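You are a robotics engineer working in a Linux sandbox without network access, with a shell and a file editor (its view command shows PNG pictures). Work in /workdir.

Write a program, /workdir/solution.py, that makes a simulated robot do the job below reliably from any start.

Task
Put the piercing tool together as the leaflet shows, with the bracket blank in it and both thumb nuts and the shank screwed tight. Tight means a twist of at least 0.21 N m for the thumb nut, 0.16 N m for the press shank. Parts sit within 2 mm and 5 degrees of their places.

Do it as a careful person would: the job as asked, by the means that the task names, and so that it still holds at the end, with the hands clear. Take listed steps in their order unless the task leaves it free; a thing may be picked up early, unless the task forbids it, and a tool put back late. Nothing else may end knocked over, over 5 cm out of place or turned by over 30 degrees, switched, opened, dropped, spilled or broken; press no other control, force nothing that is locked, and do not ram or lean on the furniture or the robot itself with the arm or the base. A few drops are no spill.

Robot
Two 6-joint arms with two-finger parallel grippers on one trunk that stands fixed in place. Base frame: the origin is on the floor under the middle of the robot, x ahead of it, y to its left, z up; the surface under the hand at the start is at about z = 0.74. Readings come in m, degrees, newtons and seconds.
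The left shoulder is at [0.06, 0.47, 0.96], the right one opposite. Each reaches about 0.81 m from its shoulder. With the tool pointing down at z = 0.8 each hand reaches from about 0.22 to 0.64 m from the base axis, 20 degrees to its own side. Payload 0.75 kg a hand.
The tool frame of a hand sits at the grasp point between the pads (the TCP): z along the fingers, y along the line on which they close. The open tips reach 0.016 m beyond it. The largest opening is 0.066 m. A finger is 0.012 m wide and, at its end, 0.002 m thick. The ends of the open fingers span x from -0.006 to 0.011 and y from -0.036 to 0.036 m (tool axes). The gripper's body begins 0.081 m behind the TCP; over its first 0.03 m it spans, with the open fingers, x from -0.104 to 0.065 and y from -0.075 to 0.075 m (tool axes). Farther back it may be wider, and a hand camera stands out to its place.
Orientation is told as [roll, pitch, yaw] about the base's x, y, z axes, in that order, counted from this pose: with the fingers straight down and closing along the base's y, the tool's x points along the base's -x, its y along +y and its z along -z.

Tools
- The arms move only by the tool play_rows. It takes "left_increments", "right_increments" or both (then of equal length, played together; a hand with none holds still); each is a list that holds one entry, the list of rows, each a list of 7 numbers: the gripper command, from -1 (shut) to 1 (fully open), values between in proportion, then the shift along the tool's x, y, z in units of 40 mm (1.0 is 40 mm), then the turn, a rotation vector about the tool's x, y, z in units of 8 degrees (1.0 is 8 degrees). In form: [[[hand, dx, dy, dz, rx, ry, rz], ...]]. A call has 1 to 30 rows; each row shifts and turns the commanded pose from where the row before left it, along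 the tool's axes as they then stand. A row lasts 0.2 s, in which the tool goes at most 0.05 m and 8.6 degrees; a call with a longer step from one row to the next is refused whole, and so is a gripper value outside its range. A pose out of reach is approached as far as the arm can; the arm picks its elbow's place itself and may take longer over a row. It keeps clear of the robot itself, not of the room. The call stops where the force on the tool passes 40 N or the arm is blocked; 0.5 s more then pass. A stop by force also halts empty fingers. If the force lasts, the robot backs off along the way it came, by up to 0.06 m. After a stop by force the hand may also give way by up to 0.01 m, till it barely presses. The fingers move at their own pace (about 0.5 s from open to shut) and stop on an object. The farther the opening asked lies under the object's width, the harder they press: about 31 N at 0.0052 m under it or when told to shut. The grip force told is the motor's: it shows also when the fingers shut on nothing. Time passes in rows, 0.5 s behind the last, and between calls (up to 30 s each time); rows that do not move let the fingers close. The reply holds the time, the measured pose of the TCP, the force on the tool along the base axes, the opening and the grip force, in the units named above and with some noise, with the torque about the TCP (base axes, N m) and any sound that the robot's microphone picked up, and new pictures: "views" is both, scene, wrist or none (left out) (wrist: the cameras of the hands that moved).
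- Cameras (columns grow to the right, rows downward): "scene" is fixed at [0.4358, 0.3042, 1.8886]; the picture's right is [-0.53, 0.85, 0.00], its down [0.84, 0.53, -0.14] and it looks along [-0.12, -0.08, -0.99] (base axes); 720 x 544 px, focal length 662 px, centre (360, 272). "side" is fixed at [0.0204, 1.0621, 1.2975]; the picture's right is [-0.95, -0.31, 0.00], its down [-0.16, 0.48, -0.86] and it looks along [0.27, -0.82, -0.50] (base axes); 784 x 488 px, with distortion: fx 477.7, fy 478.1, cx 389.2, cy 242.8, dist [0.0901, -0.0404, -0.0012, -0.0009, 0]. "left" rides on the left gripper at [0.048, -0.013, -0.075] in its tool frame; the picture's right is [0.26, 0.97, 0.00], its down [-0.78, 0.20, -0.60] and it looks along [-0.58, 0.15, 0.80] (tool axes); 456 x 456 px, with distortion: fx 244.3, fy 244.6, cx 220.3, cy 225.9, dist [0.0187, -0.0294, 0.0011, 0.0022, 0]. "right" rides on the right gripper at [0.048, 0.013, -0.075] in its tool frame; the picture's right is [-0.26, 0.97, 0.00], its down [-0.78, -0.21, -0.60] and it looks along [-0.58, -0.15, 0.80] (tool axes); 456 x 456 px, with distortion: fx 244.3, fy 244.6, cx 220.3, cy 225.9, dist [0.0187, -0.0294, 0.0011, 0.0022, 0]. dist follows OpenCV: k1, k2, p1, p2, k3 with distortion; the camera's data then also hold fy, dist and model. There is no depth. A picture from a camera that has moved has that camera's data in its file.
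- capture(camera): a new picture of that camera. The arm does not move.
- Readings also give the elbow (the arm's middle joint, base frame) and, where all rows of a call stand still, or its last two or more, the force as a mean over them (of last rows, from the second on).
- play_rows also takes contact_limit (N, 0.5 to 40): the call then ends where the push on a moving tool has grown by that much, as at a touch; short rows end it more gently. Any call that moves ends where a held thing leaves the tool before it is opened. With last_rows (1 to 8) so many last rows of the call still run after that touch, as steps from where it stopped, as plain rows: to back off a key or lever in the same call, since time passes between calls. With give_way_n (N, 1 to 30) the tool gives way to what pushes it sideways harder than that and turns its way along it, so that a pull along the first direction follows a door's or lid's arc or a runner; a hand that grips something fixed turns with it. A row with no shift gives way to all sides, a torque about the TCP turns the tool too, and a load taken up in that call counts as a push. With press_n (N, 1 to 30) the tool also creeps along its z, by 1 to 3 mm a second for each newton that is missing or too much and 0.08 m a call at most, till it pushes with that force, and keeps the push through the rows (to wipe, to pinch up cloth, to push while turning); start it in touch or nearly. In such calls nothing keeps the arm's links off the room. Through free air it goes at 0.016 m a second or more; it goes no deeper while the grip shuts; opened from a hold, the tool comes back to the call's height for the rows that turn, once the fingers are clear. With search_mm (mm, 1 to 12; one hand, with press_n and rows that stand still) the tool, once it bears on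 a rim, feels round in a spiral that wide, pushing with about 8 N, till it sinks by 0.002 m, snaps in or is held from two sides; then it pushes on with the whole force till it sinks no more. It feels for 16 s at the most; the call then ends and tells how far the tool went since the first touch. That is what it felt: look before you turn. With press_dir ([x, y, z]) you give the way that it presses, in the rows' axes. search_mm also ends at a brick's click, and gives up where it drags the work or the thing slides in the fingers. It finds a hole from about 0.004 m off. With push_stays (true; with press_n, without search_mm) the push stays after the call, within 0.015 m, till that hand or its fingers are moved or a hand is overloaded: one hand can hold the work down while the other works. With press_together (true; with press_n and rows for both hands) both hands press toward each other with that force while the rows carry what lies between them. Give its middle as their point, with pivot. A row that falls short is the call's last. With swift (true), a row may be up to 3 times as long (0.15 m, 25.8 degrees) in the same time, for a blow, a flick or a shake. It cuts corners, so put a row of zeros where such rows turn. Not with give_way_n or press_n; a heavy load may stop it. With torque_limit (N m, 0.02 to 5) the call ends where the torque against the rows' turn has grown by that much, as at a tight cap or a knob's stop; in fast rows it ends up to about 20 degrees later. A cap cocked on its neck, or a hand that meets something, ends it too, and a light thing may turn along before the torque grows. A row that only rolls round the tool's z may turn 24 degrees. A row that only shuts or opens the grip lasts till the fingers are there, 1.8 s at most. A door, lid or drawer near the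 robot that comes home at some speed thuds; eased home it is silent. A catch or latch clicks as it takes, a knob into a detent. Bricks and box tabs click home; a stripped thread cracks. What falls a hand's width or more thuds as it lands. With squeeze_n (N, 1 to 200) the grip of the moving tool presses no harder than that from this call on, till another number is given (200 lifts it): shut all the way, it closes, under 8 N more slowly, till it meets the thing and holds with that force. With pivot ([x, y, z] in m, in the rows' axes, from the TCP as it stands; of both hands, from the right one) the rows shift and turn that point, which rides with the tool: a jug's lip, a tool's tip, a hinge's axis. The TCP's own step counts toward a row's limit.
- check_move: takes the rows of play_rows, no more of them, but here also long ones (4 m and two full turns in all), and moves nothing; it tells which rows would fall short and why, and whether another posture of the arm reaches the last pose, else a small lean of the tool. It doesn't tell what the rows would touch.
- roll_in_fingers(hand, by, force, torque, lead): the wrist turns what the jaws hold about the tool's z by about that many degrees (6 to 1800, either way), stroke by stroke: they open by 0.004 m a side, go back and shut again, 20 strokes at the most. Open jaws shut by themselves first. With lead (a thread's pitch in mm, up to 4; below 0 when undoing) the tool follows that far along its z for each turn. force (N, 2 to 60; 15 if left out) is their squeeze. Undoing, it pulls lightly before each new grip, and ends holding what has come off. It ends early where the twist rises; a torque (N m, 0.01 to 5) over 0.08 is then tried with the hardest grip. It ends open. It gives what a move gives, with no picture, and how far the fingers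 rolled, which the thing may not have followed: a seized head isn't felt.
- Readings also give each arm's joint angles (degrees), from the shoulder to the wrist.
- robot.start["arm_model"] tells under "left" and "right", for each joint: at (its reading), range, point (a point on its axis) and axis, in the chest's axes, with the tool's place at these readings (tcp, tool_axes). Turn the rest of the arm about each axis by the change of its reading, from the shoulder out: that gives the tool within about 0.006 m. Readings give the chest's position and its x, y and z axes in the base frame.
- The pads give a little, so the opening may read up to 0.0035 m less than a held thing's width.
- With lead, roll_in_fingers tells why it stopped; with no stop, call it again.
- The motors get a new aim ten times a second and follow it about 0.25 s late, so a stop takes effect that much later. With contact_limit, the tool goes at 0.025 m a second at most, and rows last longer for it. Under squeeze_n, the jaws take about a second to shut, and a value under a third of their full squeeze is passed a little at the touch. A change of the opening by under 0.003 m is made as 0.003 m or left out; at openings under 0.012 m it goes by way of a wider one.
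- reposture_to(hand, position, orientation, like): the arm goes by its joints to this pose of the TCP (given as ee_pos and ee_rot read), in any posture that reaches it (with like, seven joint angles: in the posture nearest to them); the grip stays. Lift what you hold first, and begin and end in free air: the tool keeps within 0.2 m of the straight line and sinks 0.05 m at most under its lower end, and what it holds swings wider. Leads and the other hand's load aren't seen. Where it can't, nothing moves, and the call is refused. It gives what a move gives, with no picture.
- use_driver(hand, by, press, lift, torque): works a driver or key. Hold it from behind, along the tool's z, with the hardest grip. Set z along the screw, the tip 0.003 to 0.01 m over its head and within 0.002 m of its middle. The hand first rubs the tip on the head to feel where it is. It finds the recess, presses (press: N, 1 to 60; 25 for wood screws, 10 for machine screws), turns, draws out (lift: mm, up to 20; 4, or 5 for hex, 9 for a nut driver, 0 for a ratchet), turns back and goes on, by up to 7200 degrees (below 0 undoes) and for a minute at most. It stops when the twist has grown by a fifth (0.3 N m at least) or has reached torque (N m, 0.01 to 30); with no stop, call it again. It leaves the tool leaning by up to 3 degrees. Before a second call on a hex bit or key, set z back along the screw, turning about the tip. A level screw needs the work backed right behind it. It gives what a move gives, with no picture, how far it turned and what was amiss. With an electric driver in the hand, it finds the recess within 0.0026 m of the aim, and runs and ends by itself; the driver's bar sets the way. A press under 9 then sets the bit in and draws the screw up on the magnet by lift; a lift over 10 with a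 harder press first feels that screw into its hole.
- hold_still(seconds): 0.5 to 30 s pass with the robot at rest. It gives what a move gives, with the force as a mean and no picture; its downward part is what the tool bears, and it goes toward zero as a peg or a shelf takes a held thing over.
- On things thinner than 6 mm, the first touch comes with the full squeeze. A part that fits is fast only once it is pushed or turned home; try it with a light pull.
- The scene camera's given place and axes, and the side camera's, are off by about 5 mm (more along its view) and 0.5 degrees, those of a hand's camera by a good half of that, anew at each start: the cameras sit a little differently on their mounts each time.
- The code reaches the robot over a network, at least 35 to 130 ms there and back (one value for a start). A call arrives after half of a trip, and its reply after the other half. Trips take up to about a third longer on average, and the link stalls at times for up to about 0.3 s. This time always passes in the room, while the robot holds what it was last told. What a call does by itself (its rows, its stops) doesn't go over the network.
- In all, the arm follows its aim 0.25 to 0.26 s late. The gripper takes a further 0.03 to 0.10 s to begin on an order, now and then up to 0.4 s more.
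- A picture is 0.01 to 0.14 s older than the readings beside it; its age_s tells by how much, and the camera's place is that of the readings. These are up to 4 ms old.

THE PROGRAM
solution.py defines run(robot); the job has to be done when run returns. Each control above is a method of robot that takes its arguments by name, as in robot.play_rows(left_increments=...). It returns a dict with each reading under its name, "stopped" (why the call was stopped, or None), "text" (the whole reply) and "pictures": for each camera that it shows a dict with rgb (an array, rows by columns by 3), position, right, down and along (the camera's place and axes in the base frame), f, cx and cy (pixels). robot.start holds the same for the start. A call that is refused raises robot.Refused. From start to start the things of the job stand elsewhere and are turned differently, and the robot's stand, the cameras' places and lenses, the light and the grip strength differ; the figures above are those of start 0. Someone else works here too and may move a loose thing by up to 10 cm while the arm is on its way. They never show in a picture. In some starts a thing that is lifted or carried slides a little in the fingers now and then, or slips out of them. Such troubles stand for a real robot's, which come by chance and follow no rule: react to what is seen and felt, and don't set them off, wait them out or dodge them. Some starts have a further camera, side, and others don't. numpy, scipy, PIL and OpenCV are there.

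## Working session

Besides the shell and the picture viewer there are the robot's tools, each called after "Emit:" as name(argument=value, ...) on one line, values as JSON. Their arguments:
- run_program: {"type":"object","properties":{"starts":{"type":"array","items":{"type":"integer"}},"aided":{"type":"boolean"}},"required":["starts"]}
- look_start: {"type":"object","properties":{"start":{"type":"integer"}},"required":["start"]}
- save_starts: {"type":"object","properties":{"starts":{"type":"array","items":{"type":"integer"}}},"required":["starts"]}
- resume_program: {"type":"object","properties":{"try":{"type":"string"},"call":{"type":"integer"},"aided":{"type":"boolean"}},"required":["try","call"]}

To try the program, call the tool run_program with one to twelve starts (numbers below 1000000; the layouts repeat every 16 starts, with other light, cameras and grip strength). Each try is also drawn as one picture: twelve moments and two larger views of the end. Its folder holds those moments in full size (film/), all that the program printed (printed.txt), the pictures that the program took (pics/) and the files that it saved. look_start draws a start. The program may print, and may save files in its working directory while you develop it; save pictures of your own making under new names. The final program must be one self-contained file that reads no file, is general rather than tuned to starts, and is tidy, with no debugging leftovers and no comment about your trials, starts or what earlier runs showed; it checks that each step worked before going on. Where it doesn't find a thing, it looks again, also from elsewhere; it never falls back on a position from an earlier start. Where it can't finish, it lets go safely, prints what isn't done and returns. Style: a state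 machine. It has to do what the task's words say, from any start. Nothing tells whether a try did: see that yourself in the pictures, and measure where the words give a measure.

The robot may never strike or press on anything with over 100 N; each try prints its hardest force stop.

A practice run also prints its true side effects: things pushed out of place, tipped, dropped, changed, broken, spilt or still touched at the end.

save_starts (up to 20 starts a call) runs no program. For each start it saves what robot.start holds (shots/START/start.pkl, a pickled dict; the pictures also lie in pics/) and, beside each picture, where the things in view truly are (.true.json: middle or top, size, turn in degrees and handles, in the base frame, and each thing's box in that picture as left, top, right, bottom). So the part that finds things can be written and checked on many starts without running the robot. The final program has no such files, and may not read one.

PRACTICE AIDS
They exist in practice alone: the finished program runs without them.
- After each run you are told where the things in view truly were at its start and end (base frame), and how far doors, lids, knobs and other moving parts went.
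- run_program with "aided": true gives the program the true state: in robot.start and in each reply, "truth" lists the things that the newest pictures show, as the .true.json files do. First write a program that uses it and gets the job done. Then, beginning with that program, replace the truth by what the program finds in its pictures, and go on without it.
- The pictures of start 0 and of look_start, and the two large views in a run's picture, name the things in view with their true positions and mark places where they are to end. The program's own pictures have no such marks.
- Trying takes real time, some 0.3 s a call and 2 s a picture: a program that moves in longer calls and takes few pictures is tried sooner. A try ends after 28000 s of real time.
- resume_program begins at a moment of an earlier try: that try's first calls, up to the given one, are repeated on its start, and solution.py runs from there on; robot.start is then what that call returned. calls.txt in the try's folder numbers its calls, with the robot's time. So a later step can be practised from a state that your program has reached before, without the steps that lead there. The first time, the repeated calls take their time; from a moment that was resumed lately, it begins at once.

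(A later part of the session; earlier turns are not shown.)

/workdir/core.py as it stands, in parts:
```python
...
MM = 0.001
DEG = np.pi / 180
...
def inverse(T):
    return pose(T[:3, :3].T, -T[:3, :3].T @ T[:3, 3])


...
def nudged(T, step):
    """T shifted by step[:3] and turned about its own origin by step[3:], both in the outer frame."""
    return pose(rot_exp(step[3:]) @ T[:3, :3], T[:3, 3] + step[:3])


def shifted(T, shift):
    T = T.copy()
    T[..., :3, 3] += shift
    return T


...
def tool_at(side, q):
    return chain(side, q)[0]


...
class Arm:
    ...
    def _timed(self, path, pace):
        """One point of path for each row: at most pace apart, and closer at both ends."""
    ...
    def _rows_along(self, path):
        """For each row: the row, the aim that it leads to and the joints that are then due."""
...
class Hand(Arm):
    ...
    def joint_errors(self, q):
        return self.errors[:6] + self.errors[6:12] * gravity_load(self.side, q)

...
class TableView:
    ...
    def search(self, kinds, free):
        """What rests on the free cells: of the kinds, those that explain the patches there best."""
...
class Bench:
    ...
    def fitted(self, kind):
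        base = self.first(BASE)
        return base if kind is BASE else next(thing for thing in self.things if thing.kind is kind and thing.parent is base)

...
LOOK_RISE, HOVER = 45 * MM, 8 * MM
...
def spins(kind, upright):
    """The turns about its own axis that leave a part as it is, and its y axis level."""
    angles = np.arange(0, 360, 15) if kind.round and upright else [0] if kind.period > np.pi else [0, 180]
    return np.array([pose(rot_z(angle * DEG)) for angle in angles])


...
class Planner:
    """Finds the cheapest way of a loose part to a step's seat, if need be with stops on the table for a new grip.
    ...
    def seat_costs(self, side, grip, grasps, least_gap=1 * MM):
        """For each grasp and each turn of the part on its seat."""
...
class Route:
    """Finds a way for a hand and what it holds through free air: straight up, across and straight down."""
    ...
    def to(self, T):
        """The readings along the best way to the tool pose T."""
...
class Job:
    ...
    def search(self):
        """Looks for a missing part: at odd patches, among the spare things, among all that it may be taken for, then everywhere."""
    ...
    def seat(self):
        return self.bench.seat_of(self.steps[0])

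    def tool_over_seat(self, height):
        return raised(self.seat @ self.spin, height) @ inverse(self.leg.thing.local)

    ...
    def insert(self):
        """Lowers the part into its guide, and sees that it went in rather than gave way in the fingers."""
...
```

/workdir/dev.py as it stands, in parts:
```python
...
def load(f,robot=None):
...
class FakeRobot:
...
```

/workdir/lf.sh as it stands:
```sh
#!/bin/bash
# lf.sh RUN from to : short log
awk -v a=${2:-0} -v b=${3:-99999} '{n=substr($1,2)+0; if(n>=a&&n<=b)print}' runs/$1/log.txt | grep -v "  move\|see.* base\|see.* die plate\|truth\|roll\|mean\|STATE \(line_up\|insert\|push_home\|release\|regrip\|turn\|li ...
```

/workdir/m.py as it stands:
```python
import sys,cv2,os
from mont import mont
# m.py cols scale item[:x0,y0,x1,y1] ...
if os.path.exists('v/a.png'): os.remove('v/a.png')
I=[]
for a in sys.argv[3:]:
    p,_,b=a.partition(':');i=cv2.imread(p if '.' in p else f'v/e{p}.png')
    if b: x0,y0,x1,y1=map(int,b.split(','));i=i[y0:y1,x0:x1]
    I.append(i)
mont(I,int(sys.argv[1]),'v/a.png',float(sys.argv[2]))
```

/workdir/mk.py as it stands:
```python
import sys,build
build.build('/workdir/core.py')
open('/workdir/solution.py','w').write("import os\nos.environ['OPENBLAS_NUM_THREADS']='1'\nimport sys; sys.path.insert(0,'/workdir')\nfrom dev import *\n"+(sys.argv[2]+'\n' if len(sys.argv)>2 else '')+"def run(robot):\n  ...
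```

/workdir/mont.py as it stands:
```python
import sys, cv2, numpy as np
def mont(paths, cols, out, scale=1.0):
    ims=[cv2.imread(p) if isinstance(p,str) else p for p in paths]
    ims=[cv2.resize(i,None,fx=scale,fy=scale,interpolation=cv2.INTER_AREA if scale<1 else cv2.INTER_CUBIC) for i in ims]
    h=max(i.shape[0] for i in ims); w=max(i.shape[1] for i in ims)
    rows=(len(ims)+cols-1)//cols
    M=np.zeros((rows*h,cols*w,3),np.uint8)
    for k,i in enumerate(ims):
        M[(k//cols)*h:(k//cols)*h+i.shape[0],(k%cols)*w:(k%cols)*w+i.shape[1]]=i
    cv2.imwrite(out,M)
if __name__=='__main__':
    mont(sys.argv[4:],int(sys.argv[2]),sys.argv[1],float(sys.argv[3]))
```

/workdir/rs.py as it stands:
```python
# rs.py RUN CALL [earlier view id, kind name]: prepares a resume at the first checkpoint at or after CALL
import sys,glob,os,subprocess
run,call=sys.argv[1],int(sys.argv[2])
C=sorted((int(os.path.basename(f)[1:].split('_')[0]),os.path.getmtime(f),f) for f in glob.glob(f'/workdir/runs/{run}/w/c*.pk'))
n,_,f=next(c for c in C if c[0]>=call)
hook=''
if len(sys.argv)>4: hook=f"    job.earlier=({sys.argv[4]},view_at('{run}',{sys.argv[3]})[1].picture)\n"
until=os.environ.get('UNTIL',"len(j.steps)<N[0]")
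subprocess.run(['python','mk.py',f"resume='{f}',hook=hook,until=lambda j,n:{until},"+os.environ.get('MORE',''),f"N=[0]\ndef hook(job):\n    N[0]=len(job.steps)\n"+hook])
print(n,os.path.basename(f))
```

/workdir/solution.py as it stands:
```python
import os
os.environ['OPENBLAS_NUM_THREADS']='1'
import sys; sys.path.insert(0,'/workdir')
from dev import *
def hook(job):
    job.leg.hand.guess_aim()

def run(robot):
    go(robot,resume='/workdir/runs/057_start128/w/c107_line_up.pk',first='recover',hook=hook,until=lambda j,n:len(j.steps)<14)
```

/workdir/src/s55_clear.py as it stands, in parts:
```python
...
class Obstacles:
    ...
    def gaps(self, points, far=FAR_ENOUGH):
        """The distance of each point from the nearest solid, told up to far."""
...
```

```bash
cd /workdir; ./lf.sh 058_start128; ls runs/058_start128/w/o*.jpg | xargs -n1 basename | tr '\n' ' '
```

```text
[107] STATE recover die bush on the right
[109] grip l 23.0 -> 23.0 0.0 
[113] STATE check die bush on the right
[115] see115 die bush True 0.62 n98 d1.3 [ 0.9 -0.2 0. -1.5 1.7 0. ]
[117] see117 die bush True 0.66 n120 d1.5 JUMP [-2.1 0.1 2.3 -1.3 -4.3 0.1]
[119] see119 die bush True 0.61 n71 d1.1 [1. 2.8 0.9 5.9 3.4 1.6]
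[119] STATE take_back die bush on the right
[120] grip l 29.0 -> 29.0 0.0 
[127] grip l 8.0 -> 13.0 29.1 
[131] see131 die bush False 0.48 n163 d2.6 [ 3.4 -0.6 0.6 0.4 -5.4 -0.1]
[131] see131 die bush False 0.46 n154 d1.9 [ 2.8 -0.7 0.9 1. -7.4 -0.1]
[131] STATE set_down die bush on the right
[133] see133 die bush False 0.36 n138 d3.0 [ -4.4 -0.2 9.5 0.4 -17.6 0.1]
[133] see133 die bush False 0.44 n166 d2.9 JUMP [ -6.7 -0.2 -17.3 0. 18.8 0.2]
[136] grip l 23.0 -> 22.9 0.1 
[138] STATE choose die bush on the right
[142] grip l 66.0 -> 65.9 0.1 
[143] survey143 0.2s + - 
[143] plan die bush(304,152) left lean 3 cost 2.5 stop None
[143] plan die bush(379,325) left lean 3 cost 2.5 stop None
[143] STATE pick die bush on the right
[146] see146 die bush True 0.90 n165 d1.2 [-0. -0. -0.3 0.4 -0. 0.1]
[146] see146 press shank True 0.73 n553 d0.6 [-0.7 -0.4 -0. -0. 0.1 0.8]
[146] see146 die spring True 0.87 n226 d2.5 [-2.3 -0.2 -0.6 0.4 0.5 -0. ]
[146] STATE choose die bush on the right
[150] survey150 0.2s + - 
[150] plan die bush/(305,152,-88) left SKEW lean -50 cost 15.3 stop (0, array([281., 174., 0.]))
[150] plan die bush(379,325) left lean 3 cost 2.5 stop None
[150] STATE pick die bush on the right
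[152] see152 die bush True 0.85 n186 d0.8 [ 0. -0. -0.1 0.1 -0.3 -0. ]
[152] see152 brass spacer True 0.85 n216 d2.1 [-1.9 0.5 -0.6 -0.1 -0.1 0. ]
[153] grip l 25.0 -> 24.7 0.1 
[159] see159 die bush True 0.81 n260 d1.2 [-0.2 -0.4 -0.1 0.2 -0.5 -0. ]
[160] grip l 0.0 -> 14.6 28.7 
[162] see162 die bush True 0.85 n167 d0.8 [-1.2 0.1 0.2 0.5 -0.5 0.1]
[163] reply play_rows ['stopped in row 16 (left hand): the held thing left the tool; the commanded pose is now the measured one']
[163] PRINT Trouble: stopped in row 16 (left hand): the held thing left the tool; the commanded pose is now the measured one
[163] STATE recover die bush on the right
[165] grip l 23.0 -> 23.0 0.1 
[169] STATE check die bush on the right
[171] DONE die bush on the right tries 5 misses 0 strokes 0 [ 0. -0. 0.] tilt 0.1
[171] STATE choose die bush on the left
o115.jpg o117.jpg o119.jpg o122.jpg o131.jpg o133.jpg o143.jpg o146.jpg o150.jpg o152.jpg o159.jpg o162.jpg o171.jpg 
```

```bash
cd /workdir; W=runs/058_start128/w; python m.py 3 1.3 $W/o115.jpg:250,50,650,450 $W/o117.jpg:250,50,650,450 $W/o119.jpg:250,50,650,450 $W/o131.jpg:250,100,650,500 $W/o162.jpg:250,100,650,500 $W/o171.jpg:250,50,650,450; cp v/a.png v/a1.png
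```

```text
(no output)
```

View /workdir/v/a1.png

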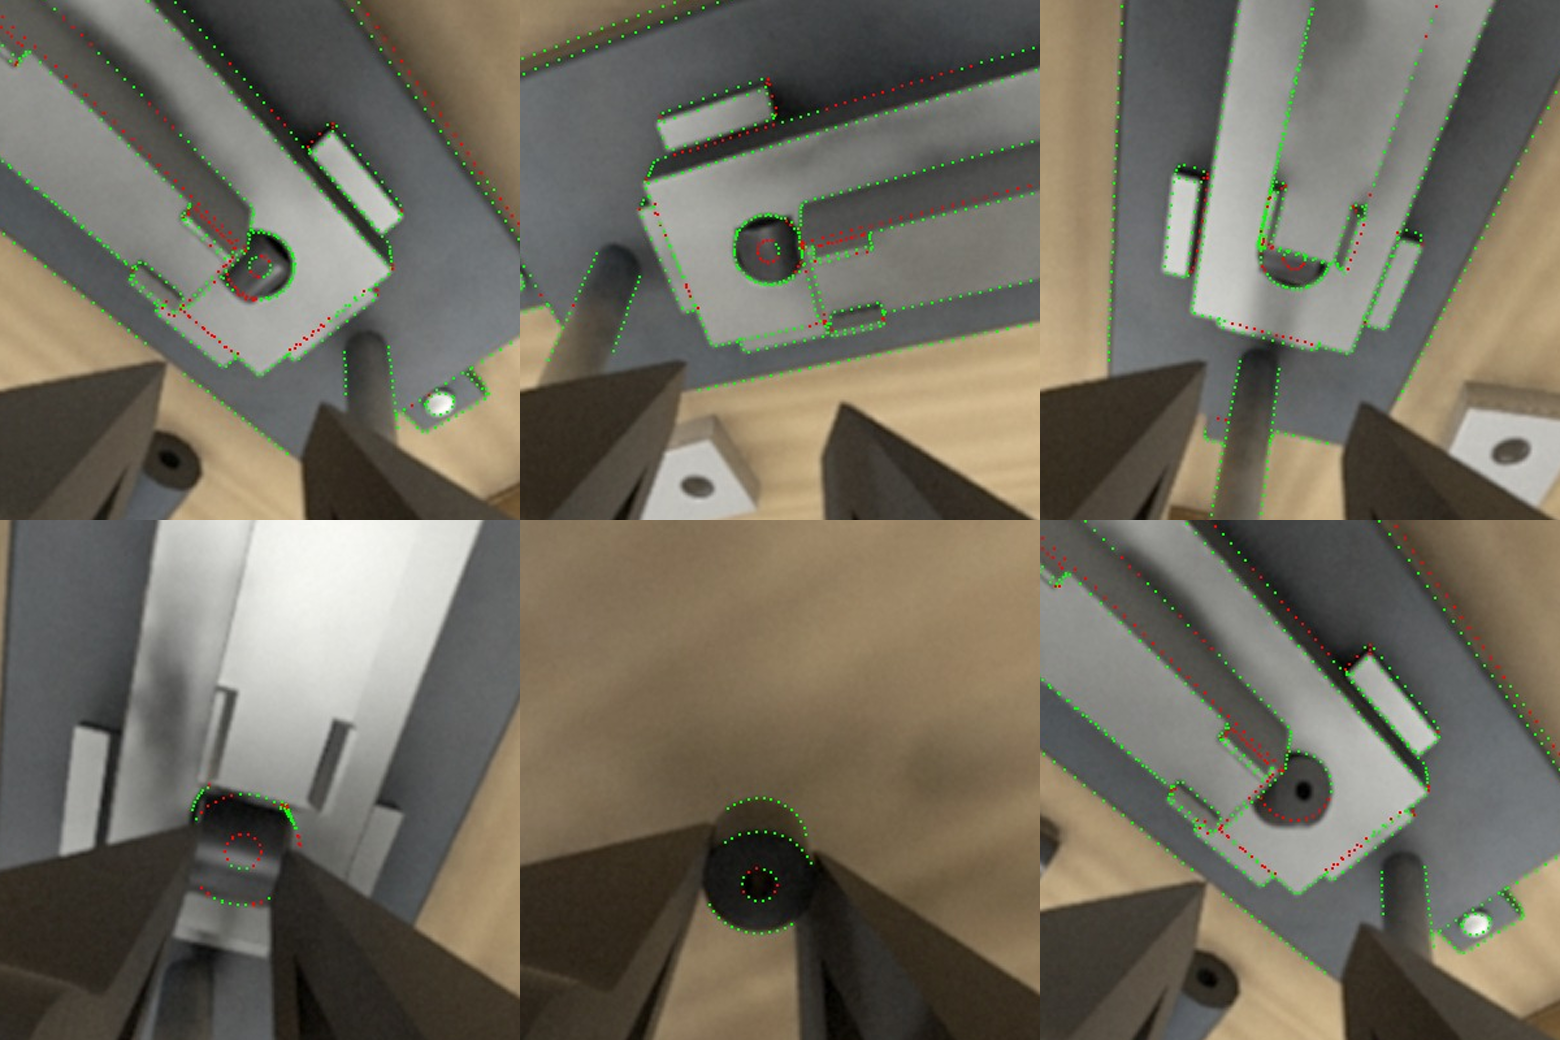

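```bash
cd /workdir; awk '{n=substr($1,2)+0; if(n>=160&&n<=169)print}' runs/058_start128/log.txt | cut -c1-200; echo; awk '{n=substr($1,2)+0; if(n>=104&&n<=111)print}' runs/057_start128/log.txt | cut -c1-200; grep -n "^HOVER\|HOVER =\|, HOVER\b.*=" src/*.py | head -3; cat runs/058_start128/calls.txt | tail -12; ls runs/058_start128/film
```

```text
[160 325s]    grip l 0.0 -> 14.6 28.7 
[160 325s] STATE lift die bush on the right cpu 8
[161 326s]    move l 16.0 off [ 0.8 -0.6  0.7 -0.1 -0.   0. ] F [ 0.1  0.4 -3. ] b [ 0.1  0.2 -0.3 -0.1  0.2  0. ] 
[162 327s]    see162 die bush True 0.85 n167 d0.8 [-1.2  0.1  0.2  0.5 -0.5  0.1]
[162 327s] STATE bring die bush on the right cpu 8
[163 331s]    reply play_rows ['stopped in row 16 (left hand): the held thing left the tool; the commanded pose is now the measured one']
[163 331s]    move l 214.0 off [-1.1 -0.7  0.5  0.2  0.  -0.5] F [ 1.8 -0.6  1.3] b [ 0.1  0.2 -0.3 -0.1  0.2  0. ] stopped in row 16 
[163 331s] PRINT Trouble: stopped in row 16 (left hand): the held thing left the tool; the commanded pose is now the measured one
[163 331s] STATE recover die bush on the right cpu 8
[165 333s]    grip l 23.0 -> 23.0 0.1 
[166 335s]    move l 70.1 off [-0.8 -0.  -3.5  0.2  0.5  0.1] F [-0.2  0.7 -2.1] b [ 0.   0.3 -0.1 -0.1  0.1 -0. ] 
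[169 337s] STATE check die bush on the right cpu 8

[104 222s]    grip l 0.0 -> 14.6 28.7 
[104 222s] STATE lift die bush on the right cpu 20
[105 224s]    move l 16.0 off [-1.4  1.1 -1.3  0.2  0.4 -0.1] F [-0.2  0.2 -2.3] b [-0.1  0.2 -0.1  0.1  0.1  0.1] 
[106 224s]    see106 die bush True 0.80 n167 d0.4 [-0.4  0.  -0.2  0.3 -1.   0. ]
[106 224s] STATE bring die bush on the right cpu 20
[107 231s]    move l 89.8 off [-1.5 -0.9  0.4  0.1  0.3  0.1] F [ 0.6 -0.2  0.9] b [-0.2  0.2 -0.3 -0.   0.3  0.1] 
[107 231s] STATE line_up die bush on the right cpu 20
[108 232s]    see108 base True 0.85 n1381 d0.5 [-0.  -0.4 -0.  -0.1  0.  -0. ]
[108 232s]    see108 die plate True 0.86 n1695 d1.4 [ 0.2 -0.3 -0.1  0.1  0.2 -0.1]
[108 232s]    see108 die bush True 0.70 n163 d0.6 [-0.1  0.1  0.4 -0.2  0.9 -0. ]
[109 233s]    move l 7.3 off [ 1.3  0.7 -0.   0.4  0.1  0.6] F [ 3.4 -4.9 -1.3] b [-0.1  0.4 -0.7  0.1  0.5 -0.1] 
[110 233s]    move l 1.3 off [ 0.1  0.2  0.  -0.1 -0.1  0.4] F [ 1.3 -1.6 -1.3] b [-0.1  0.4 -0.6  0.1  0.5 -0.3] 
[111 234s]    see111 base True 0.85 n1246 d0.8 [ 0.1  0.   0.1  0.1 -0.   0.1]
[111 234s]    see111 die plate True 0.82 n1754 d1.3 [ 0.1 -0.1 -0.1 -0.2 -0.  -0.1]
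[111 234s]    see111 die bush True 0.83 n140 d0.2 [-0.1 -0.   0.1  0.2  0.1  0. ]
[111 234s] STATE insert die bush on the right cpu 21
src/s65_plan.py:3:LOOK_RISE, HOVER = 45 * MM, 8 * MM
160 324.8 s play_rows
161 326.2 s play_rows
162 326.9 s play_rows
163 330.9 s play_rows
164 331.7 s play_rows
165 332.6 s play_rows
166 334.8 s play_rows
167 335.5 s reposture_to
168 336.3 s play_rows
169 337.0 s reposture_to
170 339.9 s play_rows
171 340.6 s play_rows
00_0s.png
01_30s.png
02_55s.png
03_78s.png
04_100s.png
05_126s.png
06_162s.png
07_191s.png
08_225s.png
09_268s.png
10_307s.png
11_341s.png
```

```bash
cd /workdir; cat src/s70_moves.py; sed -n 1,90p src/s45_arm.py
```

```text
# ------------------------------------------------------------------ moving a hand

class Trouble(Exception):
    """Something did not go as it should."""


class Route:
    """Finds a way for a hand and what it holds through free air: straight up, across and straight down."""
    ROOMY = 22 * MM

    def __init__(self, bench, hand):
        self.hand, self.obstacles = hand, bench.obstacles()
        self.points = hand_points(hand.side, hand.opening)[0]
        if hand.held:
            self.points = np.vstack([self.points, carry(hand.held.local, part_points(hand.held.kind.shape))])

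    def gaps(self, tools):
        """How far the hand stays from the known things, and from the height of things that may have been moved."""
        points = carry_all(tools, self.points)
        gaps = np.minimum(self.obstacles.gaps(points), points[..., 2] - TABLE - 20 * MM).min(1)
        return np.minimum(gaps, room_by_trunk(self.hand.side, tools) + 8 * MM)

    def _column(self, T, extra):
        """The joints from T straight up till there is room, and extra beyond that, as far as the arm reaches."""
        tools = np.array([raised(T, height) for height in np.arange(0, 0.3, 0.01)])
        joints = joints_for(self.hand.side, tools)
        within_reach = np.append(np.isfinite(strain(joints[1:])), False).argmin()
        roomy = np.append(self.gaps(tools) >= self.ROOMY, True).argmax()
        return joints[:min(within_reach, roomy + int(extra / 0.01)) + 1]

    def rise(self):
        """Takes the hand straight up till there is room; returns whether it got there."""
        hand, column = self.hand, self._column(self.hand.pose, 0)
        if len(column) > 1:
            hand.follow([q - hand.joint_errors(q) for q in column[1:]], 10 * MM)
        return miss(hand, tool_at(hand.side, column[-1]))[2] < 14 * MM

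    def _across(self, first, last, pull):
        """From first to last by way of postures that are drawn in towards the shoulder by that share."""
        drawn_in = [q + pull * np.array([0, -5 * DEG - q[1], 100 * DEG - q[2], -q[3], 80 * DEG - q[4], 0]) for q in (first, last)]
        corners = [first, *drawn_in, last]
        return np.vstack([first] + [np.linspace(a, b, int(np.abs(b - a).max() / (2 * DEG)) + 2)[1:] for a, b in zip(corners, corners[1:])])

    def to(self, T):
        """The readings along the best way to the tool pose T."""
        hand, best = self.hand, (np.inf, None)
        utmost = np.clip(joints_for(hand.side, T), LOWEST_JOINTS - 2 * DEG, HIGHEST_JOINTS + 2 * DEG)
        if length(between(tool_at(hand.side, utmost), T)[:3]) > 3 * MM:
            raise Trouble("the " + hand.side + " hand cannot reach there")
        for extra in (0, 0.04, 0.1):
            up, down = self._column(hand.pose, extra), self._column(T, extra)[::-1]
            up[0] = hand.true_joints
            for pull in (0, 0.2, 0.5, 1):
                across = self._across(up[-1], down[0], pull)
                tools = np.array([tool_at(hand.side, q) for q in across])
                gaps, way = self.gaps(tools), np.linalg.norm(np.diff(tools[:, :3, 3], axis=0), axis=1)
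                cost = 0.01 * (len(up) + len(down)) + (way + 0.002) @ (1 + 60 * np.clip(1 - gaps[1:] / self.ROOMY, 0, 1) ** 2)
                if cost < best[0] and gaps.min() >= min(11 * MM, gaps[0], gaps[-1]) - 3 * MM:
                    best = cost, np.vstack([up, across, down])
        if best[1] is None:
            raise Trouble("no free way for the " + hand.side + " hand")
        return np.array([q - hand.joint_errors(q) for q in best[1][1:-1]] + [hand.reading_at(T)])


def travel(bench, hand, T):
    stopped = hand.follow(Route(bench, hand).to(T))
    if stopped:
        raise Trouble(stopped)


def glide(hand, T, pace=15 * MM):
    stopped = hand.follow(hand.line_to(T, hand.business_end), pace)
    if stopped:
        raise Trouble(stopped)


def miss(hand, T):
    """How far the hand's business end is from where it would be with the tool at T."""
    return carry(T, hand.business_end) - carry(hand.pose, hand.business_end)


def settle(hand, T, tolerance, slack=1.5 * MM, tries=5):
    """Goes to T again until the hand is within the tolerance sideways and within the slack of its height."""
    for _ in range(tries):
        off = miss(hand, T)
        if length(off[:2]) < tolerance and abs(off[2]) < slack and length(between(hand.pose, T)[3:]) < 1.5 * DEG:
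            return True
        glide(hand, T)
    return False


def lower(hand, T, stride, push, leeway=np.inf):
    """Goes down to T in strides, unless something holds the hand up with about that push.

    Returns the way left, which is endless if the hand has strayed sideways by more than the leeway.
    """
    bias, lag = hand.bias, push * hand.softness()
    due = left = -miss(hand, T)[2]
    while left > 0.9 * MM and left - due < lag:
        due = max(due - stride, min(due - 1.5 * MM, 0), left - lag - stride / 2)
        glide(hand, raised(T, due), stride / 2.5)
        hand.bias, left = bias, -miss(hand, T)[2]
        if length(miss(hand, T)[:2]) > leeway:
            return np.inf
    return left


def comes_up(hand, pull):
    """Whether the hand rises with what it holds under about that pull."""
    bias, start = hand.bias, hand.pose
    for height in np.arange(2 * MM, pull * hand.softness() + 3.6 * MM, 1.5 * MM):
        glide(hand, raised(start, height))
        hand.bias = bias
        if hand.pose[2, 3] - start[2, 3] > 2.5 * MM:
            return True
    hand.relax()
    return False


def drag_nearer(bench, hand, limit):
    """Draws the held part along the table, by the freest way, to where its load on the shoulder is within the limit."""
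    route, inward, rivals = Route(bench, hand), (SHOULDER[hand.side] - hand.pose[:3, 3]) * [1, 1, 0], []
    for turn in np.arange(-60, 61, 15) * DEG:
        way = rot_z(turn) @ inward / length(inward)
        tools = np.array([shifted(hand.pose, distance * way) for distance in np.arange(0, 0.15, 0.005)])
        count = np.append(shoulder_load(joints_for(hand.side, tools[:-1]), hand.payload) < limit, True).argmax() + 1
        gap = route.obstacles.gaps(carry_all(tools[count // 3:count], route.points)).min()
        rivals.append((min(gap, 12 * MM) - count * 0.2 * MM, tools[count - 1]))
    hand.payload = 0.5 * hand.held.kind.weight
    glide(hand, max(rivals, key=lambda rival: rival[0])[1], 6 * MM)
    hand.hold(hand.held)


def way_into_the_open(bench, hand, thing):
    """The shift along the table that gives the thing most room, and that it and the hand on it are free to make."""
    obstacles, rivals = bench.obstacles(but=thing), []
    part, fingers = carry(thing.pose, part_points(thing.kind.shape)), carry(hand.pose, hand_points(hand.side, hand.opening)[0])
    for turn in np.arange(0, 360, 20) * DEG:
        way = rot_z(turn) @ [35 * MM, 0, 0]
        tool, shifts = shifted(hand.pose, way)[None], np.linspace(0.2, 1, 5)[:, None, None] * way
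        gaps = obstacles.gaps(part + shifts)
        tightest = np.minimum(np.minimum(gaps.min(1), obstacles.gaps(fingers + shifts).min(1)), 3 * MM)
        on_table = bench.top[tuple(np.round((thing.middle + 1.7 * way)[:2] / CELL - MAP_CORNER / CELL).astype(int))]
        room = gaps[-1].mean() + gaps[-1].min() + 2 * tightest.sum() + min(room_by_trunk(hand.side, tool)[0], FAR_ENOUGH)
        room += obstacles.gaps((thing.middle + way + 0.1 * UP)[None], 0.12)[0]
        rivals.append((room + on_table - 2 * MM * min(posture_costs(hand.side, tool, LOOK_RISE)[0], 5), way))
    return max(rivals, key=lambda rival: rival[0])[1]


def room_to_turn(bench, hand, tool_at_angle, thing):
    """The angles between which the open hand may turn to and fro round the thing without touching anything."""
    tools = np.array([tool_at_angle(angle) for angle in np.arange(-34, 35) * 10 * DEG])
    q = joints_for(hand.side, tools)
    q = q - hand.joint_errors(q[34])
    free = free_to_turn(hand.side, tools, q, bench.obstacles(but=thing), thing.kind.grip.to_take,
                        min(32 * DEG, q[34, 2] - 3 * DEG), max(LIFTING_LIMIT, shoulder_load(q[34], 0) + 0.1))
    return -10 * DEG * np.append(free[33::-1], False).argmin(), 10 * DEG * np.append(free[35:], False).argmin()


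def likeliest_hole(misses):
    """Where to aim next, as a shift from the believed seat, when the part has met the rim at those shifts."""
    grid = np.arange(-3, 3.01, 0.25) * MM
    shifts = np.stack(np.meshgrid(grid, grid, [0]), -1).reshape(-1, 3)
    chance = (1 + (shifts ** 2).sum(1) / (1.2 * MM) ** 2) ** -2
    for missed in misses:
        chance *= 1 - 0.7 * np.exp(-((shifts - missed)[:, :2] ** 2).sum(1) / (0.8 * MM) ** 2)
    return shifts[chance.argmax()]


def park(bench, hand, outward=90 * DEG):
    """Folds the arm and swings it so far out to its own side."""
    R = rot_z(outward if hand.side == "left" else -outward)
    T = pose(R @ TOOL_DOWN, SHOULDER[hand.side] + R @ [0.25, 0, 0.08])
    away = length(miss(hand, T)) > 40 * MM
    if away:
        travel(bench, hand, T)
    if away or not hand.aim_known:
        hand.reset_aim()


def viewpoint(bench, hand, point, distance, shunned, slant):
    """A tool pose, unlike the shunned ones, from which the camera sees the point past the fingers at about that slant."""
    mount = hand.camera.local
    sight = mount[:3, :3] @ [0, -0.37, 0.93]
    tools, costs = [], []
    for yaw in np.arange(0, 360, 15) * DEG:
        for pitch in np.array([-45, -30, -15, 0, 15, 30]) * DEG:
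            R = rot_z(yaw) @ rot_y(pitch) @ TOOL_DOWN
            for stretch in (1, 1.25, 1.5):
                tools.append(pose(R, point - R @ (mount[:3, 3] + stretch * distance * sight)))
                costs.append(3 * (stretch - 1) + 2 * (1 + 3 * slant) * (np.arccos(-(R @ sight)[2]) - slant) ** 2)
    tools = np.array(tools)
    costs = costs + posture_costs(hand.side, tools, 10 * MM)
    eyes = tools[:, :3] @ mount[:, 3]
    costs += 5 * np.sum([thing.kind.shape.hides(carry(inverse(thing.pose), eyes), carry(inverse(thing.pose), point), 2 * MM)
                         for thing in bench.things], 0)
    for other in shunned:
        costs += 4 * np.exp(2 * (np.einsum("nij,ij->n", tools[:, :3, :3], other[:3, :3]) - 3))
    possible = np.nonzero(np.isfinite(costs))[0]
    if len(possible):
        possible = possible[Route(bench, hand).gaps(tools[possible]) > 20 * MM]
    return tools[possible[costs[possible].argmin()]] if len(possible) else None


# ------------------------------------------------------------------ driving an arm

ROW_SHIFT, ROW_TURN, ROWS_PER_CALL = 40 * MM, 8 * DEG, 30
SAG = np.array([0, 0.16, 0.14, 0.5, 0.5, 0]) * DEG  # for each N m of load
PLAY, PLAY_UNDER_LOAD = np.array([[0.27, 0.22, 0.2, 0, 0, 0], [0, 0.07, 0.09, 0, 0, 0]]) * DEG
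LEARNING = np.array([0.7, 0.7, 0.7, 0.35, 0.35, 0.35])
MOST_BIAS = np.array([1, 1.2, 1.6, 2, 2, 2]) * DEG  # beyond that, something is in the way
UNMOVED = np.array([0.04, 0.04, 0.05, 0, 0, 0]) * DEG


class Arm:
    """Moves one arm, in the terms of its own readings, and makes up for the sag and the play of its joints.

    A joint follows its aim only once that leads it by the joint's play. What the joints are off beyond that is
    learnt as bias. The commanded pose is kept count of, since rows only tell how it is to change.
    """

    def __init__(self, robot, side):
        self.robot, self.side = robot, side
        self.grip, self.payload = 1.0, 0.0
        self.bias, self.heading = np.zeros(6), np.zeros(6)
        self.note(robot.start)
        self.aim, self.aim_known = self.joints, False

    def note(self, reply):
        side = self.side
        mirror = -1 if side == "left" else 1
        q = np.radians(reply[side + "_joint angles"])[[0, 1, 3, 4, 5, 6]] * [mirror, 1, 1, mirror, 1, mirror]
        told = pose(Rotation.from_euler("xyz", reply[side + "_ee_rot"], degrees=True).as_matrix() @ TOOL_DOWN,
                    reply[side + "_ee_pos"])
        weights = np.array([8, 8, 8, 1, 1, 1])
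        J = jacobian(side, q) * weights[:, None]
        self.joints = q + np.linalg.solve(J.T @ J + np.eye(6), J.T @ (weights * between(tool_at(side, q), told)))
        self.opening = reply[side + "_opening"]
        self.reply = reply

    def _aim_for(self, q, heading):
        load = gravity_load(self.side, q) - 1.3 * self.payload * jacobian(self.side, q)[2]
        return q - SAG * load - self.bias + heading * (PLAY + PLAY_UNDER_LOAD * np.abs(load))

    def softness(self):
        """How far the tool stays over its aim for each newton that holds it up."""
        return 1.3 * SAG @ jacobian(self.side, self.joints)[2] ** 2

    def guess_aim(self):
        """For after a call that has moved the commanded pose by itself."""
        self.aim, self.aim_known = self._aim_for(self.joints, 0), False

    def reset_aim(self):
        """Commands the present aim outright; for free air."""
        T = tool_at(self.side, self.aim)
        self.note(self.robot.reposture_to(
            hand=self.side, position=T[:3, 3].tolist(), like=self.reply[self.side + "_joint angles"],
            orientation=Rotation.from_matrix(T[:3, :3] @ TOOL_DOWN).as_euler("xyz", degrees=True).tolist()))
        self.bias, self.aim_known = np.zeros(6), True

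    def _timed(self, path, pace):
        """One point of path for each row: at most pace apart, and closer at both ends."""
        path = np.vstack([self.joints, path])
        poses = [tool_at(self.side, q) for q in path]
        steps = np.array([between(A, B) for A, B in zip(poses, poses[1:])])
        spans = np.max([np.linalg.norm(steps[:, :3], axis=1), np.linalg.norm(steps[:, 3:], axis=1) * pace / (7.5 * DEG),
                        np.abs(np.diff(path, axis=0)).max(1) * pace / (9 * DEG)], 0)
        along = np.concatenate([[0], np.cumsum(spans + 1e-9)])
        for count in range(1, 400):
            sizes = np.minimum(np.minimum(np.arange(count) + 1, count - np.arange(count)) * 12 * MM, pace)
            if sizes.sum() >= along[-1]:
                break
        marks = np.cumsum(sizes) * along[-1] / sizes.sum()
        return np.stack([np.interp(marks, along, joint) for joint in path.T], 1)

    def _rows_along(self, path):
        """For each row: the row, the aim that it leads to and the joints that are then due."""
        rows, last, due, self.heading = [], self.aim, self.joints, np.zeros(6)
        for q in path:
            moves = np.abs(q - due) >= UNMOVED
            self.heading = np.where(moves, np.sign(q - due), self.heading)
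            due = np.where(moves, q, due)
            aim = self._aim_for(due, self.heading)
            step = between(tool_at(self.side, last), tool_at(self.side, aim))
            count = int(max(length(step[:3]) / (1.2 * ROW_SHIFT), length(step[3:]) / (1.05 * ROW_TURN))) + 1
            aims = np.linspace(last, aim, count + 1)
            for start, end in zip(aims, aims[1:]):
                A = tool_at(self.side, start)
                step = between(A, tool_at(self.side, end))
                row = np.concatenate([[self.grip], step[:3] @ A[:3, :3] / ROW_SHIFT, step[3:] @ A[:3, :3] / ROW_TURN])
                rows.append((row.tolist(), end, due))
            last = aim
        return rows
```

```bash
cd /workdir; python - <<'E'
import glob,re
for f in sorted(glob.glob('runs/0[3-5]*/log.txt')):
    L=open(f).read().split('\n');st=''
    for i,l in enumerate(L):
        if ' STATE ' in l: st=' '.join(l.split('STATE ')[1].split()[:-2])
        if 'reply' in l and 'held thing left' in l:
            m=next((x for x in L[i+1:i+3] if ' move ' in x),'')
            o=re.search(r'move . (\S+) off \[(.*?)\]',m)
            print(f.split('/')[1],l.split()[0][1:],st[:42],'row',re.search(r'row (\d+)',l).group(1),o and (o.group(1),[round(float(x)) for x in o.group(2).split()[:3]]))
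E
```

```text
032_start21 149 bring bracket blank row 10 ('495.0', [30, 302, 80])
032_start21 932 turn thumb nut on the right row 3 ('30.1', [-2, -1, -10])
032_start22 799 set_down thumb nut on the left row 6 ('98.6', [-2, -4, 16])
037_start49 199 bring brass spacer on the right row 8 ('181.8', [-22, 23, 48])
037_start55 70 bring die plate row 7 ('296.3', [6, 219, 90])
037_start55 333 bring die spring on the right row 5 ('213.2', [98, 148, -32])
037_start61 644 line_up thumb nut on the right row 1 ('9.0', [-2, 0, 16])
038_start73 598 bring punch plate row 8 ('282.3', [35, 203, 31])
038_start73 1140 lift thumb nut on the left row 4 ('16.0', [2, 2, 1])
038_start73 1160 set_down thumb nut on the left row 1 None
044_start84 435 bring die spring on the right row 4 ('319.3', [115, 214, -62])
044_start84 1228 bring thumb nut on the left row 5 ('240.2', [-118, -153, -33])
044_start91 672 bring piercing punch on the right row 7 None
051_start102 430 bring punch plate row 11 ('461.6', [82, 253, 9])
051_start108 453 bring piercing punch on the right row 6 ('330.8', [10, -306, -44])
051_start96 417 bring punch plate row 6 ('396.9', [120, 363, 50])
051_start96 521 set_down piercing punch on the right row 10 ('244.6', [38, 51, 98])
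051_start97 540 bring piercing punch on the left row 6 ('265.7', [66, -203, 12])
051_start99 613 lift thumb nut on the right row 4 ('16.0', [1, 0, 2])
054_start119 215 bring bracket blank row 7 ('469.9', [11, 385, 73])
054_start119 1164 set_down press shank row 4 ('7.8', [-3, -4, 67])
054_start120 701 bring piercing punch on the left row 4 ('166.0', [88, -68, -26])
054_start120 873 bring thumb nut on the right row 7 ('202.5', [48, 42, 9])
054_start122 512 lift piercing punch on the left row 4 ('16.0', [0, 0, -1])
054_start124 437 bring die spring on the left row 6 ('142.2', [0, 78, -29])
054_start124 572 lift piercing punch on the right row 4 ('16.1', [2, 0, 0])
054_start124 1040 set_down thumb nut on the left row 9 ('227.3', [34, -36, 69])
054_start124 1070 set_down thumb nut on the left row 20 ('164.9', [1, -1, 18])
054_start126 234 lift brass spacer on the right row 1 None
058_start128 163 bring die bush on the right row 16 ('214.0', [-1, -1, 0])
```

```bash
cd /workdir; cat > /tmp/p.py <<'E'
import sys;sys.path.insert(0,'/workdir')
from dev import *
for f in ('runs/058_start128/w/c162_bring.pk','runs/057_start128/w/c106_bring.pk'):
    job,name,n=load(f,FakeRobot());b=job.bench;h=job.leg.hand;t=job.leg.thing;s=job.steps[0]
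    costs=Planner(b,t,s).seat_costs(h.side,job.leg.grip,inverse(t.local)[None],-1*MM)[0]
    job.spin=spins(t.kind,True)[costs.argmin()]
    T=shifted(job.tool_over_seat(s.entry+HOVER),s.outside*job.seat[:3,0]);R=Route(b,h);P=R.to(T)
    D=inverse(b.fitted(s.host).pose)
    plan=h._rows_along(h._timed(P,36*MM));print(f,len(plan),'heading')
    for r,aim,due in plan[-9:]:
        A=nudged(tool_at(h.side,due+h.joint_errors(due)),h.errors[12:]);A2=nudged(tool_at(h.side,aim+h.joint_errors(aim)),h.errors[12:])
        print((D@A@t.local)[:3,3]*1e3,'aim',(D@A2@t.local)[:3,3]*1e3,'q',due/DEG,'gap',R.gaps(A[None])*1e3)
E
python /tmp/p.py; cat src/s55_clear.py | head -90
```

```text
runs/058_start128/w/c162_bring.pk 16 heading
[-46.3   7.4 140.7] aim [-41.3   9.8 148.1] q [-40.   18.2  92.    1.2  69.9  29.6] gap [30.]
[-15.4   0.8 149.9] aim [-10.4   2.7 157.7] q [-43.8  20.4  86.8   1.4  72.9  32.9] gap [30.]
[ 15.   -9.1 159. ] aim [ 20.1  -7.7 167.2] q [-47.5  22.6  81.6   1.6  76.   36.2] gap [30.]
[ 37.1  -9.1 150.9] aim [ 42.3  -7.9 159.5] q [-49.4  26.6  76.8   1.8  77.4  38. ] gap [30.]
[ 46.1   0.1 121.2] aim [ 51.7   1.5 130.1] q [-49.4  31.4  74.6   2.1  75.6  37.9] gap [25.6]
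[46.1  0.1 87.5] aim [47.8 -1.8 91.5] q [-49.4  33.6  77.5   2.2  70.5  37.7] gap [21.8]
[46.1  0.1 53.8] aim [48.  -1.6 58. ] q [-49.4  36.3  79.6   2.3  65.6  37.4] gap [14.1]
[46.   0.1 31.4] aim [48.1 -1.5 35.6] q [-49.4  38.4  80.6   2.3  62.6  37.3] gap [6.8]
[46.2 -0.  20.2] aim [48.4 -1.6 24.4] q [-49.5  39.5  80.9   2.4  61.1  37.2] gap [7.]
runs/057_start128/w/c106_bring.pk 28 heading
[ 45.6  11.  121.5] aim [ 49.   11.2 139.3] q [-48.1  33.2  71.4   1.7  77.5  17.4] gap [27.8]
[ 45.9   7.1 124.5] aim [ 49.2   7.2 142.2] q [-48.6  32.7  71.8   2.   77.8  24.3] gap [28.8]
[ 46.2   3.2 127.6] aim [ 49.4   3.3 145. ] q [-49.1  32.1  72.2   2.3  78.1  31.2] gap [30.]
[ 46.4  -0.3 127.8] aim [ 49.6  -0.3 145. ] q [-49.6  31.7  72.9   2.6  78.   37.6] gap [30.]
[46.4 -0.3 91.9] aim [ 49.6  -0.3 120.7] q [-49.6  33.9  76.1   2.7  72.5  37.3] gap [22.7]
[46.4 -0.3 91.9] aim [48.6 -1.2 96.5] q [-49.6  33.9  76.1   2.7  72.5  37.3] gap [22.7]
[46.4 -0.2 56. ] aim [48.8 -0.9 60.7] q [-49.6  36.8  78.4   2.8  67.3  37. ] gap [13.6]
[46.4 -0.2 32.1] aim [48.9 -0.8 36.8] q [-49.6  39.   79.5   2.8  64.1  36.8] gap [7.2]
[46.2 -0.  20.2] aim [48.9 -0.5 24.9] q [-49.7  40.3  79.6   3.   62.9  36.7] gap [7.]
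# ------------------------------------------------------------------ keeping clear of things

FAR_ENOUGH = 30 * MM


def lattice(first, second, *counts):
    """Points all through the solid between two rectangles."""
    u, v, w = (grid.reshape(-1, 1) for grid in np.meshgrid(*[np.linspace(0, 1, n) for n in counts]))
    a, b, c, d = first[:, None] * (1 - w) + second[:, None] * w
    return ((a * (1 - u) + b * u) * (1 - v) + (d * (1 - u) + c * u) * v) * MM


def hand_points(side, opening):
    """Points all over a hand in the tool's frame, and the margin that each has to keep."""
    y, camera = opening / MM / 2, -13 if side == "left" else 13
    fingers, body = [], []
    for s in (1, -1):
        knuckle = rectangle(-20, 18, s * (y + 4.9), s * (y + 25.3), -35)
        fingers.append(lattice(rectangle(-1.9, 8.4, s * y, s * (y + 2.5), 16.5), knuckle, 3, 2, 10))
        body.append(lattice(rectangle(-26, 28, s * (y + 9), s * (y + 28), -48),
                            rectangle(-28, 15, s * (y + 9), s * (y + 32), -75), 4, 2, 3))
    for (x0, x1, y0, y1, z0, z1), counts in (((-37, 30, -75, 75, -81, -81), (7, 11, 1)),
                                             ((38, 65, camera - 10, camera + 10, -68, -90), (3, 3, 2)),
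                                             ((-113, -60, -22, 22, -96, -134), (4, 4, 2)),
                                             ((-38, 30, -35, 35, -110, -230), (2, 3, 5))):
        body.append(lattice(rectangle(x0, x1, y0, y1, z0), rectangle(x0, x1, y0, y1, z1), *counts))
    fingers, body = np.vstack(fingers), np.vstack(body)
    return np.vstack([fingers, body]), np.concatenate([np.zeros(len(fingers)), np.full(len(body), 3 * MM)])


def part_points(shape):
    return np.vstack([shape.corners, shape.points[::4]])


def carry_all(poses, points):
    return (points @ poses[:, :3, :3].transpose(0, 2, 1) + poses[:, None, :3, 3]).astype(np.float32)


def room_by_trunk(side, tools):
    """How far the hand stays from where the robot holds it off its trunk, which it does as if the fingers were open."""
    points = hand_points(side, WIDEST)[0]
    ahead, above = (tools[:, axis, :3] @ points.T + tools[:, axis, 3:] - TRUNK.corners[:, axis].max() for axis in (0, 2))
    return np.hypot(np.maximum(ahead, 0), np.maximum(above, 0)).min(1) - 15 * MM


class Obstacles:
    """Solids, each continued straight down to the table: what is clear of them can be reached from above."""

    def __init__(self, bodies):
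        self.groups = []
        for shape, T, margin in bodies:
            solids = []
            for corners, _ in shape.solids:
                tops = carry(T, corners)
                planes = ConvexHull(np.vstack([tops, tops * [1, 1, 0]])).equations
                solids.append((np.unique(planes.round(6), axis=0) - [0, 0, 0, margin]).astype(np.float32))
            corners = carry(T, shape.corners)
            self.groups.append(((corners.min(0) - margin) * [1, 1, 0], corners.max(0) + margin, solids))

    def gaps(self, points, far=FAR_ENOUGH):
        """The distance of each point from the nearest solid, told up to far."""
        flat = points.reshape(-1, 3)
        gaps, least, most = np.full(len(flat), far, np.float32), flat.min(0) - far, flat.max(0) + far
        x, y, z = np.ascontiguousarray(flat.T)
        for low, high, solids in self.groups:
            if (low < most).all() and (high > least).all():
                near = np.nonzero((z < high[2] + far) & (x > low[0] - far) & (x < high[0] + far)
                                  & (y > low[1] - far) & (y < high[1] + far))[0]
                close = flat[near].T
                gaps[near] = np.min([gaps[near]] + [(planes[:, :3] @ close + planes[:, 3:]).max(0) for planes in solids], 0)
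        return gaps.reshape(points.shape[:-1])

    def crowding(self, side, opening, tools, least=0.5 * MM):
        """What it costs to have the hand at each of the poses: infinity where it keeps less than the least gap."""
        points, margins = hand_points(side, opening)
        points = carry_all(tools, points)
        gaps, by_trunk = self.gaps(points, 12 * MM), room_by_trunk(side, tools)
        closeness = np.maximum(1 - (gaps - margins) / (8 * MM), 0) ** 2
        over_table = (points[..., 2] - TABLE - 2.5 * margins).min(1)
        costs = 2 * closeness.max(1) ** 2 + 0.1 * closeness.sum(1) + 4 * np.maximum(1 - by_trunk / (12 * MM), 0) ** 2
        return np.where((gaps.min(1) < least) | (over_table < 0.3 * MM) | (by_trunk < 0), np.inf, costs)
```

```bash
cd /workdir; UNTIL="n in('line_up','recover')" python rs.py 058_start128 162; cat solution.py | tail -5; ls runs/058_start128/w/c162*
```

```text
162 c162_bring.pk
def hook(job):
    N[0]=len(job.steps)

def run(robot):
    go(robot,resume='/workdir/runs/058_start128/w/c162_bring.pk',hook=hook,until=lambda j,n:n in('line_up','recover'),)
runs/058_start128/w/c162_bring.pk
```

Emit:
resume_program(try="058_start128", call=162)

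```text
start 128: the program ran to its end; ended at 332 s after 1 calls; force stops 0; side effects: ds button2 is still touched; ds button2 does not stay where it was left; picture: runs/059_start128/film.png
truly, at the start (base frame, m): die plate middle [0.278, 0.358, 0.759], turned -97.0 degrees; bracket blank middle [0.284, 0.63, 0.75], turned 57.0 degrees; punch plate middle [0.507, 0.517, 0.745], turned 135.0 degrees; top plate middle [0.487, -0.025, 0.753], turned 98.0 degrees; die bush middle [0.469, 0.119, 0.747], turned 13.0 degrees; brass spacer middle [0.205, 0.263, 0.75], turned -64.0 degrees; die spring middle [0.226, 0.194, 0.759], turned -12.0 degrees; piercing punch middle [0.392, -0.214, 0.745], turned -134.0 degrees; die bush middle [0.378, 0.321, 0.747], turned 148.0 degrees; brass spacer middle [0.458, 0.281, 0.75], turned 44.0 degrees; die spring middle [0.215, 0.401, 0.759], turned -71.0 degrees; piercing punch middle [0.327, -0.165, 0.745], turned 175.0 degrees; thumb nut middle [0.301, -0.044, 0.747], turned 138.0 degrees; thumb nut middle [0.294, -0.249, 0.747], turned -115.0 degrees; press shank middle [0.284, 0.074, 0.753], turned 13.0 degrees; leaflet middle [0.613, 0.202, 0.883], turned -89.0 degrees
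truly, at the end (base frame, m): die plate middle [0.385, 0.155, 0.777], turned 90.0 degrees; bracket blank middle [0.284, 0.63, 0.75], turned 57.0 degrees; punch plate middle [0.507, 0.517, 0.745], turned 135.0 degrees; top plate middle [0.487, -0.025, 0.753], turned 98.0 degrees; die bush middle [0.293, 0.149, 0.748], turned -90.0 degrees; brass spacer middle [0.205, 0.263, 0.75], turned -64.0 degrees; die spring middle [0.226, 0.194, 0.759], turned -12.0 degrees; piercing punch middle [0.392, -0.214, 0.745], turned -134.0 degrees; die bush middle [0.384, 0.11, 0.786], turned 103.0 degrees; brass spacer middle [0.458, 0.281, 0.75], turned 44.0 degrees; die spring middle [0.215, 0.401, 0.759], turned -71.0 degrees; piercing punch middle [0.327, -0.165, 0.745], turned 175.0 degrees; thumb nut middle [0.301, -0.044, 0.747], turned 138.0 degrees; thumb nut middle [0.294, -0.249, 0.747], turned -115.0 degrees; press shank middle [0.284, 0.074, 0.753], turned 13.0 degrees; leaflet middle [0.613, 0.202, 0.883], turned -89.0 degrees
end line_up die bush on the right calls 163 t 332 cpu 1
```

```bash
cd /workdir; python mk.py "resume='/workdir/runs/058_start128/w/c162_bring.pk',hook=hook,until=lambda j,n:True" "def hook(job):
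    b,h,s,t=job.bench,job.leg.hand,job.steps[0],job.leg.thing
    home=raised(h.pose,0.02);job.bring()
    for out in (5,5,5,5,3,3,1,1,0):
        try:
            job.watch_held(b.look(h));before=t.local
            travel(b,h,home)
            job.watch_held(b.look(h));mid=t.local
            travel(b,h,shifted(job.tool_over_seat(s.entry+HOVER),out*MM*job.seat[:3,0]))
            v=b.look(h);job.watch_tool(v);ok=job.watch_held(v)
            print(out,ok,'away',between(before,mid)*U,'back',between(mid,t.local)*U,'foot',(inverse(job.seat)@t.pose)[:3,3]*1e3)
        except Trouble as e:
            print(out,e);break
"
```

```text
(no output)
```

Emit:
resume_program(try="058_start128", call=162)

```text
start 128: the program ran to its end; ended at 422 s after 47 calls; force stops 0; side effects: ds button2 is still touched; picture: runs/060_start128/film.png
truly, at the start (base frame, m): die plate middle [0.278, 0.358, 0.759], turned -97.0 degrees; bracket blank middle [0.284, 0.63, 0.75], turned 57.0 degrees; punch plate middle [0.507, 0.517, 0.745], turned 135.0 degrees; top plate middle [0.487, -0.025, 0.753], turned 98.0 degrees; die bush middle [0.469, 0.119, 0.747], turned 13.0 degrees; brass spacer middle [0.205, 0.263, 0.75], turned -64.0 degrees; die spring middle [0.226, 0.194, 0.759], turned -12.0 degrees; piercing punch middle [0.392, -0.214, 0.745], turned -134.0 degrees; die bush middle [0.378, 0.321, 0.747], turned 148.0 degrees; brass spacer middle [0.458, 0.281, 0.75], turned 44.0 degrees; die spring middle [0.215, 0.401, 0.759], turned -71.0 degrees; piercing punch middle [0.327, -0.165, 0.745], turned 175.0 degrees; thumb nut middle [0.301, -0.044, 0.747], turned 138.0 degrees; thumb nut middle [0.294, -0.249, 0.747], turned -115.0 degrees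; press shank middle [0.284, 0.074, 0.753], turned 13.0 degrees; leaflet middle [0.613, 0.202, 0.883], turned -89.0 degrees
truly, at the end (base frame, m): die plate middle [0.385, 0.155, 0.777], turned 90.0 degrees; bracket blank middle [0.284, 0.63, 0.75], turned 57.0 degrees; punch plate middle [0.507, 0.517, 0.745], turned 135.0 degrees; top plate middle [0.487, -0.025, 0.753], turned 98.0 degrees; die bush middle [0.293, 0.149, 0.748], turned -90.0 degrees; brass spacer middle [0.205, 0.263, 0.75], turned -64.0 degrees; die spring middle [0.226, 0.194, 0.759], turned -12.0 degrees; piercing punch middle [0.392, -0.214, 0.745], turned -134.0 degrees; die bush middle [0.384, 0.113, 0.786], turned 100.0 degrees; brass spacer middle [0.458, 0.281, 0.75], turned 44.0 degrees; die spring middle [0.215, 0.401, 0.759], turned -71.0 degrees; piercing punch middle [0.327, -0.165, 0.745], turned 175.0 degrees; thumb nut middle [0.301, -0.044, 0.747], turned 138.0 degrees; thumb nut middle [0.294, -0.249, 0.747], turned -115.0 degrees; press shank middle [0.284, 0.074, 0.753], turned 13.0 degrees; leaflet middle [0.613, 0.202, 0.883], turned -89.0 degrees
5 True away [ 0.2  0.1 -0.  -0.3 -0.1 -0. ] back [ 0.1  0.1  0.  -0.2  0.2 -0. ] foot [ 4.  -1.2 17. ]
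5 True away [-0.  -0.   0.  -0.  -0.2 -0. ] back [ 0.1  0.   0.  -0.2  0.1 -0. ] foot [ 3.9 -1.3 18.1]
5 True away [-0.1 -0.   0.   0.1 -0.2  0. ] back [ 0.   0.   0.  -0.1  0.1 -0. ] foot [ 5.  -0.7 18.6]
5 True away [-0.  -0.   0.   0.1 -0.2  0. ] back [ 0.  -0.   0.   0.1  0.1  0. ] foot [ 7.5 -0.8 20.8]
3 True away [-0.  -0.   0.   0.  -0.2  0. ] back [ 0.   0.   0.  -0.1  0.1 -0. ] foot [ 5.2 -3.  19.2]
3 True away [-0.  -0.   0.   0.1 -0.2  0. ] back [ 0.   0.   0.  -0.   0.1 -0. ] foot [ 3.7  0.5 20.9]
1 True away [-0.1 -0.   0.   0.1 -0.2  0. ] back [ 0.  -0.  -0.  -0.   0.1 -0. ] foot [ 1.7  2.2 18.6]
1 True away [-0.  -0.   0.1  0.1 -0.2 -0. ] back [ 0.1  0.   0.   0.   0.2 -0. ] foot [ 1.4 -4.  19.2]
0 True away [-0.1 -0.   0.1  0.  -0.2 -0. ] back [ 0.   0.   0.1 -0.   0.1 -0. ] foot [ 1.  -1.1 20.8]
end bring die bush on the right calls 209 t 422 cpu 6
```

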